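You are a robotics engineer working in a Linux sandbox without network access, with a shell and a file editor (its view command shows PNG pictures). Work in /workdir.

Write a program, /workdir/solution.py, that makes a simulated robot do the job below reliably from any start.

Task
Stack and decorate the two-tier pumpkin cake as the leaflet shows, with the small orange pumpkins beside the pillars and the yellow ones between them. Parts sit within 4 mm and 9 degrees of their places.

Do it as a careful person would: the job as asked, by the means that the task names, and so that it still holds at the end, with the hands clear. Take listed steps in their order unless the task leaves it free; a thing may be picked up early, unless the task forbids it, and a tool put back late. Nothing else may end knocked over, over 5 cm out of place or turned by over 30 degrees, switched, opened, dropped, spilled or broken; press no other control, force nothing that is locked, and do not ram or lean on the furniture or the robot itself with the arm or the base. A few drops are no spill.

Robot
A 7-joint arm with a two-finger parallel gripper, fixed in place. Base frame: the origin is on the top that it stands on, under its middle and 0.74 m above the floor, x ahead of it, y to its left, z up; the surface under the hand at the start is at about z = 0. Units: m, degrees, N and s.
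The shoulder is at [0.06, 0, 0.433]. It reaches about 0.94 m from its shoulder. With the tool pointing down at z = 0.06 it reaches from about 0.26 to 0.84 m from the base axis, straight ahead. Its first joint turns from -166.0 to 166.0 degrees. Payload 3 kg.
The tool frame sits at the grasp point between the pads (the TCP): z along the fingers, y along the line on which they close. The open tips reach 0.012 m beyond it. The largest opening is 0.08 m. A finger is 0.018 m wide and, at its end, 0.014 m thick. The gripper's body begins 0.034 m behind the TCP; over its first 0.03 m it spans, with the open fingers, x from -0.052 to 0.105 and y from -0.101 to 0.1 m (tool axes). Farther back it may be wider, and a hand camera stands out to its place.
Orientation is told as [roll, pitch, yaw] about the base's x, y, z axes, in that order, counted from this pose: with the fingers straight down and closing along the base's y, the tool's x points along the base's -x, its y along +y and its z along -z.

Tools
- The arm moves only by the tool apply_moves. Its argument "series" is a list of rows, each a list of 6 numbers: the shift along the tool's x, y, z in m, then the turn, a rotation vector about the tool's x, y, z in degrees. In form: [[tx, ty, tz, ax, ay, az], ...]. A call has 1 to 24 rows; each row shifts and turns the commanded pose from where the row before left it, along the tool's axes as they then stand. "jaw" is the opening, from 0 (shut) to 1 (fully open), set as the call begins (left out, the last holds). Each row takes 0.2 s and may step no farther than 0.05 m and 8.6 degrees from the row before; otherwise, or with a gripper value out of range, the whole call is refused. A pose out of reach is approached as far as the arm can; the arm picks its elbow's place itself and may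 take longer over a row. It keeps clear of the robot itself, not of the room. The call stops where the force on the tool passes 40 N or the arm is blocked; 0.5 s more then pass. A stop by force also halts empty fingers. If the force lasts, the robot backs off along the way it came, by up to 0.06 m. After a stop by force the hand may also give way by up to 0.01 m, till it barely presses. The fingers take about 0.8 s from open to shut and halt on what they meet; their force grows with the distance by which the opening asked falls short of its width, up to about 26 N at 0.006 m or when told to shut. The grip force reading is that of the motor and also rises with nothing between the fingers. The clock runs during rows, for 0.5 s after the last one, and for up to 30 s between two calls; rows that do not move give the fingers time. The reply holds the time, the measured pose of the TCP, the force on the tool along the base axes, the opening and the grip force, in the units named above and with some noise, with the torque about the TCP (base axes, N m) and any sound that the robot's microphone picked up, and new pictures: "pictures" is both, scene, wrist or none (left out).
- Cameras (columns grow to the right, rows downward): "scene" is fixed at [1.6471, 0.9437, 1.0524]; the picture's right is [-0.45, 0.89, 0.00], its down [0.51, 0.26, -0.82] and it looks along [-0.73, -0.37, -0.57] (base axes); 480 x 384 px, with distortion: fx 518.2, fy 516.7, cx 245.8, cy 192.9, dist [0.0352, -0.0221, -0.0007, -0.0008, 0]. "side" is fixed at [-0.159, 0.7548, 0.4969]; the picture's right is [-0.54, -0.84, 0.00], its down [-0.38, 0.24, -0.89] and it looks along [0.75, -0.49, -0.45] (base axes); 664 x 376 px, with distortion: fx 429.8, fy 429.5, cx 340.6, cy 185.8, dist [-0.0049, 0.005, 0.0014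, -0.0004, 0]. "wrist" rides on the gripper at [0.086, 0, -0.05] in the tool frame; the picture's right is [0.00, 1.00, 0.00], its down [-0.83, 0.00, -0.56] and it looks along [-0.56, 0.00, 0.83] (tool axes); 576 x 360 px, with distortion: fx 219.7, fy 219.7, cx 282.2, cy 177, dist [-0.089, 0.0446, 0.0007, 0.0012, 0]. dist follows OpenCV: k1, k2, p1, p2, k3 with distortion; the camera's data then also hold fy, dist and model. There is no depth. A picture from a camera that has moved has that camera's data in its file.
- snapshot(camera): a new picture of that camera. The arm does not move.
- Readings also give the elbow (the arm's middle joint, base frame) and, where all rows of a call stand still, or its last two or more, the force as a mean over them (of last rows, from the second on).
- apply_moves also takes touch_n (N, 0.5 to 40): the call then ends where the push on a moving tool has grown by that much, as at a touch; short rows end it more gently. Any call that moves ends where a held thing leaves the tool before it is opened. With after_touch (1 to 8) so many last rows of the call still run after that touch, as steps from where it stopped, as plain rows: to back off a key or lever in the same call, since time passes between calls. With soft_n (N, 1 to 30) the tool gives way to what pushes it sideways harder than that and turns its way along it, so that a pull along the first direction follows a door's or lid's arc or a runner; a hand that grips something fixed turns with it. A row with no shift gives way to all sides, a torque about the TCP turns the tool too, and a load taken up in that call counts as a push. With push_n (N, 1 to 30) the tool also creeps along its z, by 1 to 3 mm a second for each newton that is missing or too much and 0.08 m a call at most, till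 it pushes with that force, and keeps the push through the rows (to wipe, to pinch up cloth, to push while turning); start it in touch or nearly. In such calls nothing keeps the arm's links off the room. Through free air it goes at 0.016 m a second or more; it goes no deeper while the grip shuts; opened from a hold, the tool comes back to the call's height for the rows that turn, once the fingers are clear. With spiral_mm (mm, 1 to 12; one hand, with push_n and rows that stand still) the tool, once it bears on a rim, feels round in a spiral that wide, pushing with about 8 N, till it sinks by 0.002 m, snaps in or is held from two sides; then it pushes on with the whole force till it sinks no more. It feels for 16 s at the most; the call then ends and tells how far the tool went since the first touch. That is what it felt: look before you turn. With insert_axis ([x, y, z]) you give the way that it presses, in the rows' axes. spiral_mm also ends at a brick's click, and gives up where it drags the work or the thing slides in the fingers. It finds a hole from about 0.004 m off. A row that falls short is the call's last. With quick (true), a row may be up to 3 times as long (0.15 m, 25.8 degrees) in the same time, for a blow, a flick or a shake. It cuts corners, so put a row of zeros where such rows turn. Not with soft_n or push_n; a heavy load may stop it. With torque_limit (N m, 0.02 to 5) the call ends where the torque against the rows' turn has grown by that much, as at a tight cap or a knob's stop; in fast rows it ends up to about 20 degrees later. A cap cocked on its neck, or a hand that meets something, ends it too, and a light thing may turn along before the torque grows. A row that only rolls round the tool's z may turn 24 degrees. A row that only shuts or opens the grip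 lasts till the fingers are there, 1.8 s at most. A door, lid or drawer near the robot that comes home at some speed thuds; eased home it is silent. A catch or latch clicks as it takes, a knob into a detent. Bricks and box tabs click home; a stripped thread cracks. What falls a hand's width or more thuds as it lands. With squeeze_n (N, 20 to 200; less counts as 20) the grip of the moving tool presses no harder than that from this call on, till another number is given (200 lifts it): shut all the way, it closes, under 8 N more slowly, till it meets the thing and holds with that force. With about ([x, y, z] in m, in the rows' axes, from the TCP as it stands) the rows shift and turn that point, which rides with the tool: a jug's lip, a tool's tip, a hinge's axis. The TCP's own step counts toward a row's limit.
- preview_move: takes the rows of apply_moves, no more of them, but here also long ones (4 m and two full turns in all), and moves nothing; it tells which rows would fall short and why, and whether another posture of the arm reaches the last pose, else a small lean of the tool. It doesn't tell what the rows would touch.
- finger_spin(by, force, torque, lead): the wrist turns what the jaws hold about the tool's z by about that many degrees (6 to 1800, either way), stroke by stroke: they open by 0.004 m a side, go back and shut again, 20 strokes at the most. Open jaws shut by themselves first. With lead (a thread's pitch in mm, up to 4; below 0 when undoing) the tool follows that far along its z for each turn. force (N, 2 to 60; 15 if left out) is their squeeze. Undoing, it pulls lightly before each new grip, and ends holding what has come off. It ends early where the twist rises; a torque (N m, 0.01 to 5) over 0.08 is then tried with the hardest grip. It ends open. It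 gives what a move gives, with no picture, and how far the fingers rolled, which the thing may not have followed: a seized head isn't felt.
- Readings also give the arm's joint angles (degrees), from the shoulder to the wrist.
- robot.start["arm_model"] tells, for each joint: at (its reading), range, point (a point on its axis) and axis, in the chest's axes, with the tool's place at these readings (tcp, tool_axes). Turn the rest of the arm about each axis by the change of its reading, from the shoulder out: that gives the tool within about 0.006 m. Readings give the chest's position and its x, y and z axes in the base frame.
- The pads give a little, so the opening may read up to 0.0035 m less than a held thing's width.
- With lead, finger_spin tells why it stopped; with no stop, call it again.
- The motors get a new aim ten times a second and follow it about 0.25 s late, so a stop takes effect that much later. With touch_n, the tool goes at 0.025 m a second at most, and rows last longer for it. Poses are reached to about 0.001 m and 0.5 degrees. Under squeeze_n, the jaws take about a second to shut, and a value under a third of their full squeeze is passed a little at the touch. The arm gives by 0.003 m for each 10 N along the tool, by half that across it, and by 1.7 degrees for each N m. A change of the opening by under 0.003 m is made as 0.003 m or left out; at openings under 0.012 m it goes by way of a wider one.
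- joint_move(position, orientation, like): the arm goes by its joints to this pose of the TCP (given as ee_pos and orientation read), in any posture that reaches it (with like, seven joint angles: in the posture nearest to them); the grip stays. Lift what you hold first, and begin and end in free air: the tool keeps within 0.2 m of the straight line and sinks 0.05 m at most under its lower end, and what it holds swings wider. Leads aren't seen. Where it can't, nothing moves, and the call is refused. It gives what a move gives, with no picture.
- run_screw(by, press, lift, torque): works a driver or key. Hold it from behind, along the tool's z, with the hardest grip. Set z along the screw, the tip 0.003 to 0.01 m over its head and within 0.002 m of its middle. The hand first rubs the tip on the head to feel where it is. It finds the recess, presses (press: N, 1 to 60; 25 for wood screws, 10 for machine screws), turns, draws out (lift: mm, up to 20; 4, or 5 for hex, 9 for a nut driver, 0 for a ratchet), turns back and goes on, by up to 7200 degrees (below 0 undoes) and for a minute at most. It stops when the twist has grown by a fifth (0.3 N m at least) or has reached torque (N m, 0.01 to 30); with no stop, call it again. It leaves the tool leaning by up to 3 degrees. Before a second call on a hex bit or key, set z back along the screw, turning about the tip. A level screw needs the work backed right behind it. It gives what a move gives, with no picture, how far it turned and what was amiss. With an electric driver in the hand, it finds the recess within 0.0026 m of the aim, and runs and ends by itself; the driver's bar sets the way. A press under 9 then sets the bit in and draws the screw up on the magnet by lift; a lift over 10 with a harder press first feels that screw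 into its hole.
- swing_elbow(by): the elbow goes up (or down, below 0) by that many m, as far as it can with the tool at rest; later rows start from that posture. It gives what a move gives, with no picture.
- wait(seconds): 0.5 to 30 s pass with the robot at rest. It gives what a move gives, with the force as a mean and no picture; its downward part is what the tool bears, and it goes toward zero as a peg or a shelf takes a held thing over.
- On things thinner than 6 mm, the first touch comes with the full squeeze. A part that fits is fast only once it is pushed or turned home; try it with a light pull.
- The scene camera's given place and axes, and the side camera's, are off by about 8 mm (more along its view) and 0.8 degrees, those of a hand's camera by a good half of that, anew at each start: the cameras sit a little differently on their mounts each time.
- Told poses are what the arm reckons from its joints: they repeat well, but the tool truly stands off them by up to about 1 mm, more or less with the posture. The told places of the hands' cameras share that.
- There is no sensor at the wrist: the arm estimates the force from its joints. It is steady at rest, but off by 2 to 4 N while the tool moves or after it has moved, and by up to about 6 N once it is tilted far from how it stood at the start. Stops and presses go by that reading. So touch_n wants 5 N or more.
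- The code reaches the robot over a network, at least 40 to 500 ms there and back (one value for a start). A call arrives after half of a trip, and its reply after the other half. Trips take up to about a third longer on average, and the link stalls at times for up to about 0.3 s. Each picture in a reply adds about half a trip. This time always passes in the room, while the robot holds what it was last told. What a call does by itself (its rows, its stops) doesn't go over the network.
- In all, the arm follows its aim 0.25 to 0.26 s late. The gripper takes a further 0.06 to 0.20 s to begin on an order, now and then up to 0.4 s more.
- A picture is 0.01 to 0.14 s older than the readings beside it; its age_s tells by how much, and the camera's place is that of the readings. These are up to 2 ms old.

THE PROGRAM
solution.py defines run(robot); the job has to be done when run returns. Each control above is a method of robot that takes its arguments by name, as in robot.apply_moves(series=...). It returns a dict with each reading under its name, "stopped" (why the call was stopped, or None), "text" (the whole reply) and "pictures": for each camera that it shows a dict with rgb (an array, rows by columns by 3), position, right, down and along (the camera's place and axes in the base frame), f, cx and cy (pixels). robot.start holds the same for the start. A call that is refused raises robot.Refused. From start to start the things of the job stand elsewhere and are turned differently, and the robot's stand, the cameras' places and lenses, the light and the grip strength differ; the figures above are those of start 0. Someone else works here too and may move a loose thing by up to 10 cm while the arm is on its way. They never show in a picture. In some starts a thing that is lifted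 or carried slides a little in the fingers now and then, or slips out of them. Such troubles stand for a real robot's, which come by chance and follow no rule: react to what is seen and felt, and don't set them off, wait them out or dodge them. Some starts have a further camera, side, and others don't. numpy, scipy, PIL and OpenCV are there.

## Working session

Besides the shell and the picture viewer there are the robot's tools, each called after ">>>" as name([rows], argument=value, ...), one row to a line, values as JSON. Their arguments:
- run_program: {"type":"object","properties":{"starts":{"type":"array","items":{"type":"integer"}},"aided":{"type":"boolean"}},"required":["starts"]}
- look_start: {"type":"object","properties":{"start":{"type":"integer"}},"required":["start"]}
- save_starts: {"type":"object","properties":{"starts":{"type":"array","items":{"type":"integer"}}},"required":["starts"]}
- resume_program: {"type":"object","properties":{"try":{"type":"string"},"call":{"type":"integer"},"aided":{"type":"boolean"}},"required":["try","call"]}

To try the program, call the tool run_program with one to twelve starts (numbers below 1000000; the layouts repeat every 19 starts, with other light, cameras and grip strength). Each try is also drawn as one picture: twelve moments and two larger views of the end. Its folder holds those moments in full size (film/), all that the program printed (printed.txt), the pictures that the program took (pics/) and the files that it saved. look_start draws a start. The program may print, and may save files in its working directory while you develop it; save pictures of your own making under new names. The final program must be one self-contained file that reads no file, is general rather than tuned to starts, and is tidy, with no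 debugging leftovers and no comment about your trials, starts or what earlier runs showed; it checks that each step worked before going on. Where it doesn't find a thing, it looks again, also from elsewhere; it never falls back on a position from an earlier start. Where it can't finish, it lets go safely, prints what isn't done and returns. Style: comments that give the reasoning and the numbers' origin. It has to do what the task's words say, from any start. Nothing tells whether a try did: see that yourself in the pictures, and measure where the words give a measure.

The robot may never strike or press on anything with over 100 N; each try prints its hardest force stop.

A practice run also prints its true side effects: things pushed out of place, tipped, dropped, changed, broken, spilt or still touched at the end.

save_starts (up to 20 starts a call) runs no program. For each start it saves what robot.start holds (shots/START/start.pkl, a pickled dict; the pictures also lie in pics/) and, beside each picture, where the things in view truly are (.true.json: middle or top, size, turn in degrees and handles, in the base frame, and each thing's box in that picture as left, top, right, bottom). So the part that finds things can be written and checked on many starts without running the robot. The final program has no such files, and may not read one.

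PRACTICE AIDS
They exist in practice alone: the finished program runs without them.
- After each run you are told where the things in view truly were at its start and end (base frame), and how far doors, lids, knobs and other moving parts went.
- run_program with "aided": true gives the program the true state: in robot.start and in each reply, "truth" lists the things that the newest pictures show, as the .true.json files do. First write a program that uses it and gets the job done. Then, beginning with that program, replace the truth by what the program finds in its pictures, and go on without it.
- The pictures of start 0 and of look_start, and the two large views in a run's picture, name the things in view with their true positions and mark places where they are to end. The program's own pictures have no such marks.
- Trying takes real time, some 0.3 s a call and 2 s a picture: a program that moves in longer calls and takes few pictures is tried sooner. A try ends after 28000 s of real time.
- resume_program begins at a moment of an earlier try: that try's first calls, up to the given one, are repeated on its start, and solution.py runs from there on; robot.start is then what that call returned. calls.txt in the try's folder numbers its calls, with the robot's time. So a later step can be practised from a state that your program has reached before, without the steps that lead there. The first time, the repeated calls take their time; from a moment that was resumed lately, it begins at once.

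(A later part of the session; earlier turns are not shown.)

View /workdir/runs/239_start418/film.png

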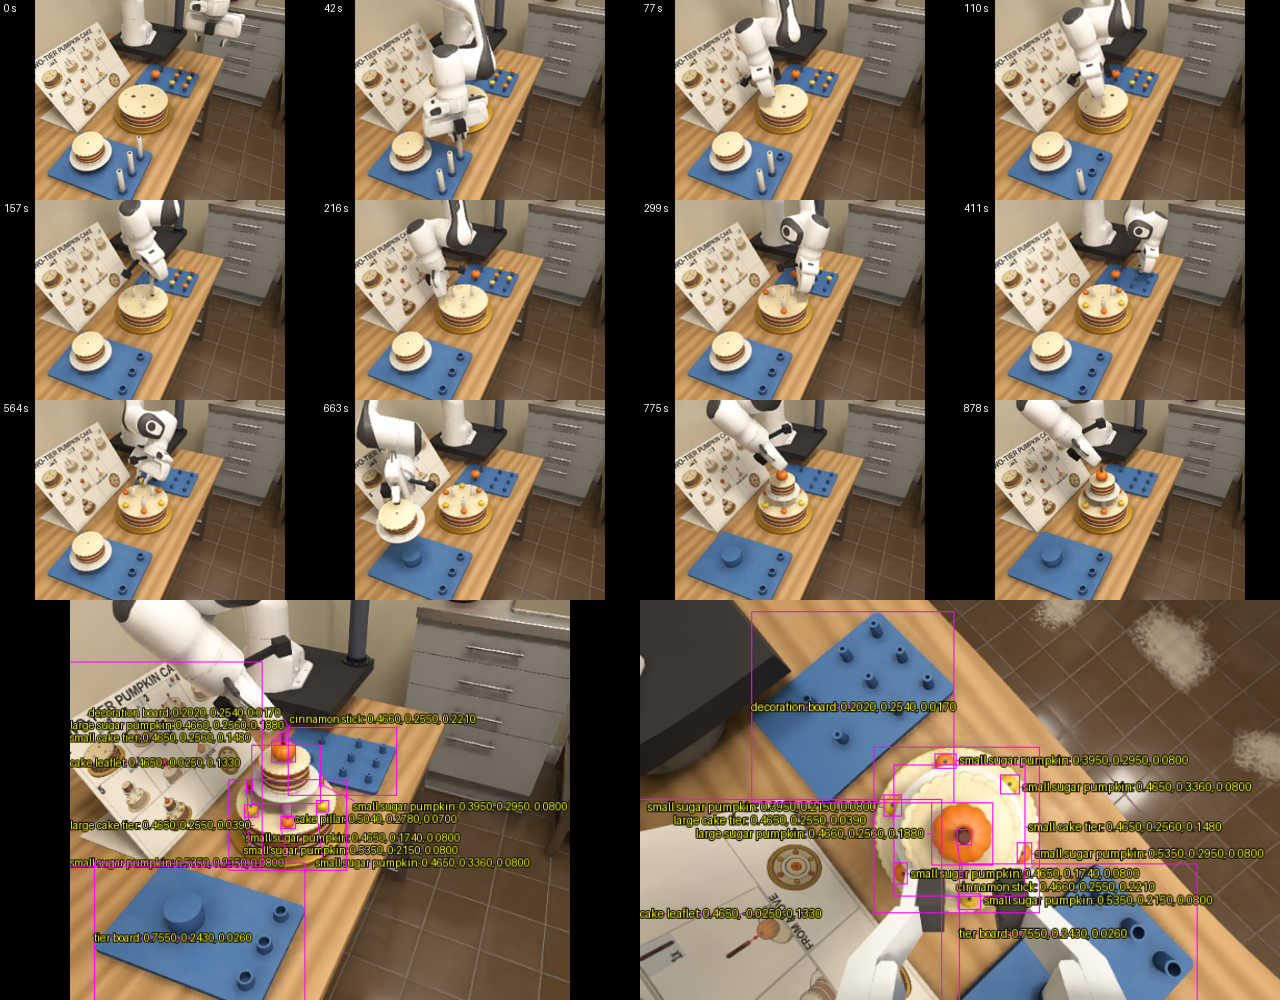

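View /tmp/a.png

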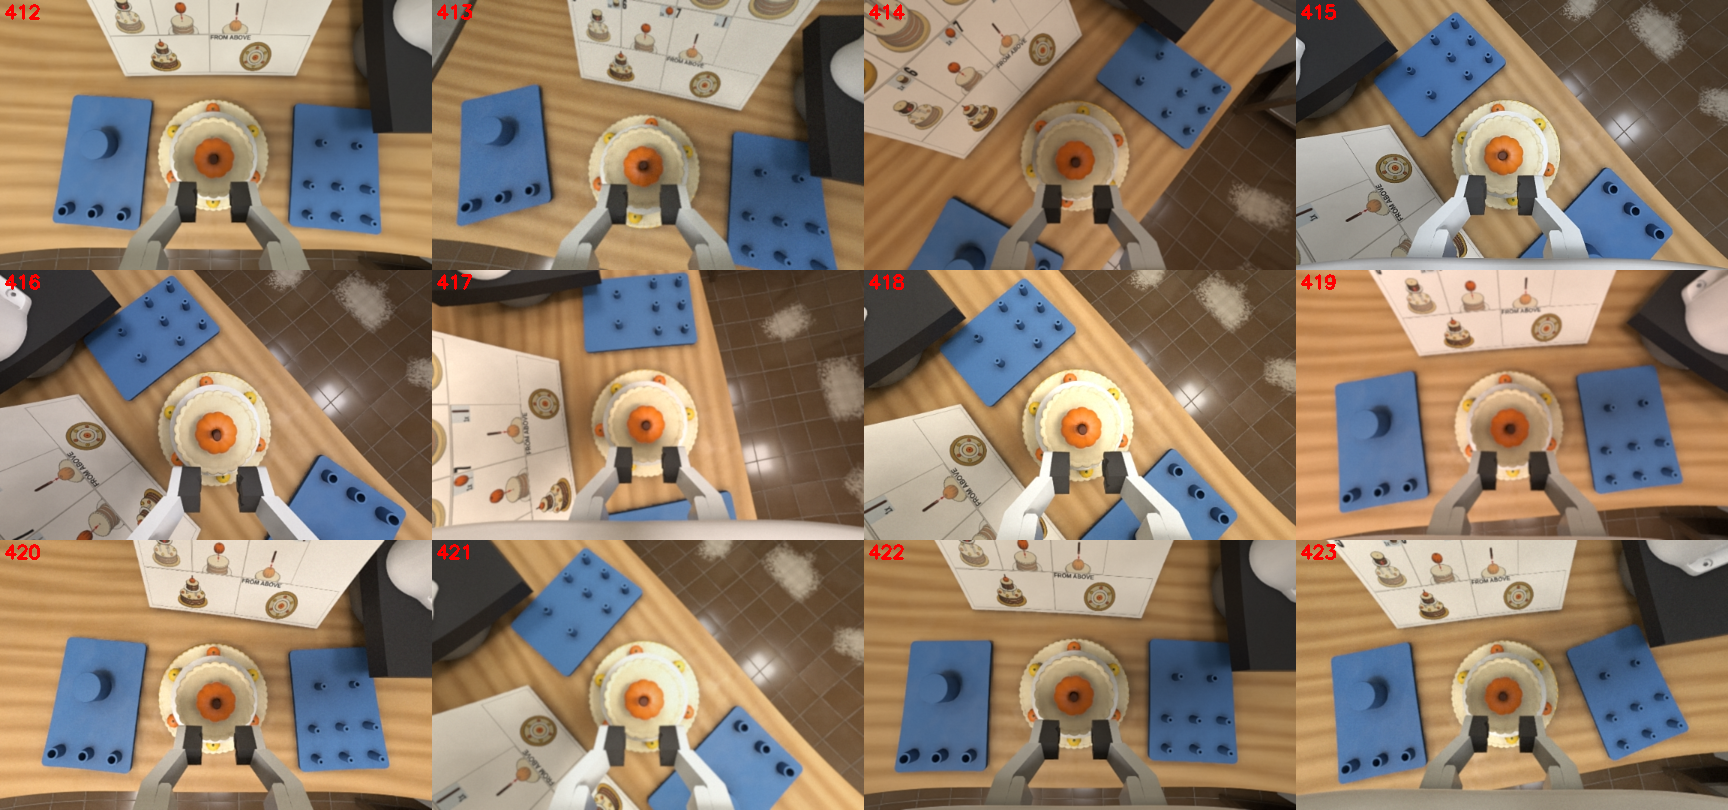

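```bash
cd /workdir; for s in $(seq 412 423); do echo -n "$s:$(ls runs/239_start$s/pics/*wrist.png | wc -l) "; done; echo; ls runs/239_start418/pics/*wrist.png | xargs -n1 basename | cut -c1-3 | tr '\n' ' '; echo; awk '$2>405 && $2<412 || $2>560 && $2<566 || $2>772 && $2<778' runs/239_start418/calls.txt | tr '\n' ';'; python - <<'E'
import cv2,glob,numpy as np
T={int(l.split()[0]):float(l.split()[1]) for l in open('/workdir/runs/239_start418/calls.txt') if l.split()[0].isdigit()}
ims=[]
for f in sorted(glob.glob('/workdir/runs/239_start418/pics/*wrist.png'))[1:]:
    n=int(f.split('/')[-1][:3]); t=T.get(n,0)
    if 395<t<575 or t>770:
        im=cv2.resize(cv2.imread(f),(320,200)); cv2.putText(im,f'{n} {t:.0f}s',(4,18),0,0.6,(0,0,255),2); ims.append(im)
ims+=[ims[0]*0]*(-len(ims)%6); cv2.imwrite('/tmp/a.png',np.vstack([np.hstack(ims[i:i+6]) for i in range(0,len(ims),6)]))
E
```

```text
412:51 413:53 414:51 415:51 416:51 417:52 418:65 419:51 420:51 421:51 422:52 423:52 
000 002 005 008 010 013 015 018 022 036 059 063 078 100 104 123 146 150 166 187 192 212 231 235 249 269 272 290 308 313 327 345 348 362 364 367 369 371 401 403 405 408 410 428 446 448 451 461 477 493 495 497 499 509 523 529 546 564 568 584 640 642 649 656 679 
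306 406.4 s joint_move;307 407.1 s apply_moves;308 408.1 s apply_moves;309 409.5 s apply_moves;310 411.3 s apply_moves;381 560.8 s apply_moves;382 562.6 s apply_moves;383 563.6 s apply_moves;384 564.9 s apply_moves;529 772.1 s joint_move;530 773.0 s joint_move;531 773.8 s apply_moves;532 775.4 s apply_moves;533 776.6 s apply_moves;534 777.4 s apply_moves;
```

View /tmp/a.png

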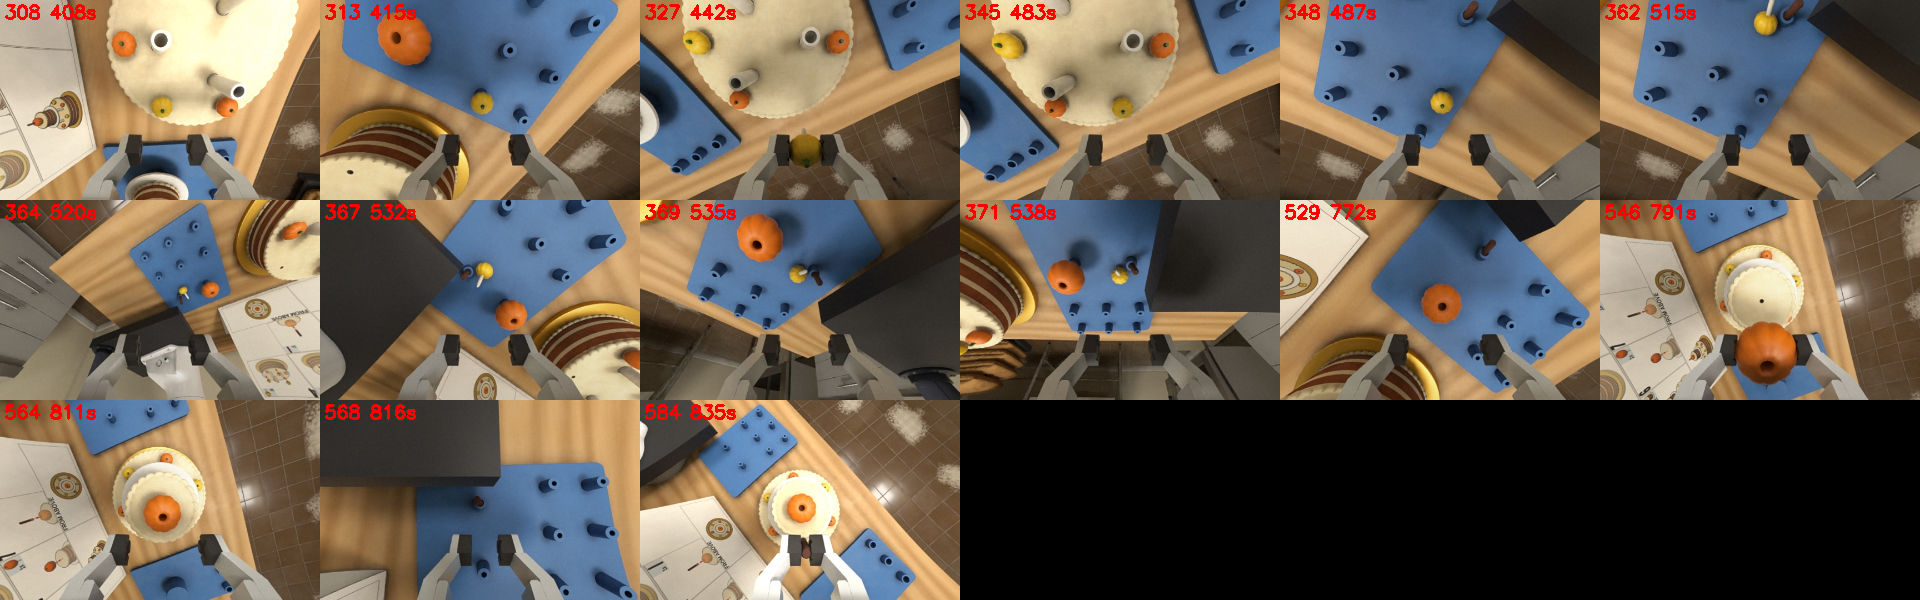

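```bash
cd /workdir; python - <<'E'
import cv2,glob,numpy as np
ims=[]
def add(f,t):
    im=cv2.resize(cv2.imread(f),(320,200)); cv2.putText(im,t,(4,18),0,0.6,(0,0,255),2); ims.append(im)
for n in (401,403,405,408,410,428,446,584,640,642,649,656,679): add(f'/workdir/runs/239_start418/pics/{n}_wrist.png',f'418 {n}')
ims+=[ims[0]*0]*(-len(ims)%5); cv2.imwrite('/tmp/a.png',np.vstack([np.hstack(ims[i:i+5]) for i in range(0,len(ims),5)]))
for s in (412,413,417,422,423):
    print(s,' '.join(f.split('/')[-1][:3] for f in sorted(glob.glob(f'/workdir/runs/239_start{s}/pics/*wrist.png'))))
E
grep -n -i "start[0-9]\|trial\|run [0-9]\|debug\|open(" solution.py | head; awk 'length>120' solution.py | wc -l; python -m pyflakes solution.py 2>&1 | head
```

```text
412 000 002 005 008 010 013 016 019 023 038 064 069 088 110 114 130 150 155 171 192 196 212 233 236 253 274 279 294 314 317 330 348 351 370 390 392 395 405 421 438 440 442 444 454 468 474 491 511 515 530 547
413 000 002 005 008 010 013 015 018 021 025 038 063 067 086 108 112 129 151 156 172 191 194 212 232 235 253 273 278 294 312 315 328 348 351 370 390 392 396 407 419 435 452 454 456 458 467 481 487 504 524 528 542 560
417 000 002 005 008 010 013 016 018 022 026 039 065 069 086 110 113 131 153 158 174 195 199 215 235 239 256 276 282 296 315 318 331 349 353 371 389 391 395 404 420 437 439 441 443 453 468 474 491 508 512 530 550
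422 000 002 005 008 010 013 015 018 021 025 039 064 068 085 108 112 126 149 154 166 187 190 210 228 233 252 272 277 292 312 316 331 351 357 375 392 394 398 407 423 440 442 444 446 456 471 477 494 511 516 530 550
423 000 002 005 008 011 013 016 019 023 027 041 067 072 092 114 118 135 156 161 179 200 204 221 242 245 262 280 286 300 318 321 337 355 358 377 397 399 402 413 429 446 448 450 452 462 476 483 499 517 521 536 555
0
python3.13: No module named pyflakes
```

View /tmp/a.png

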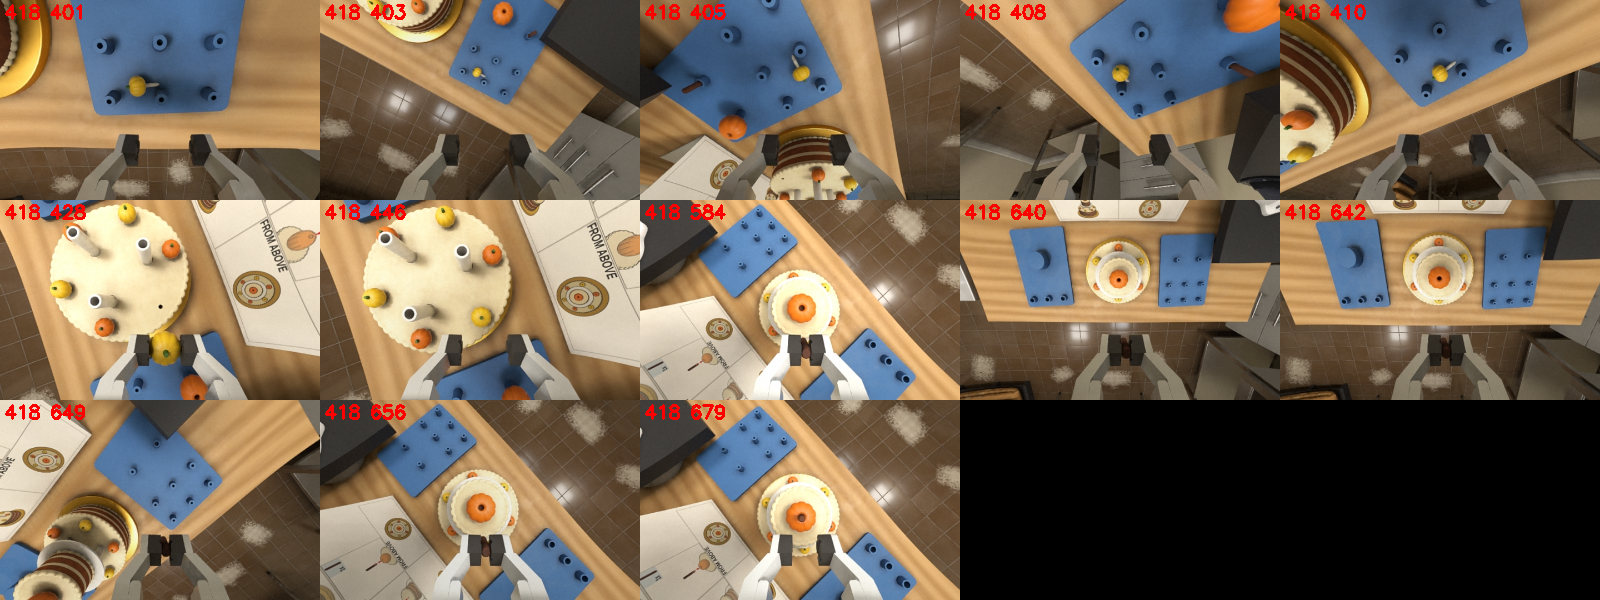

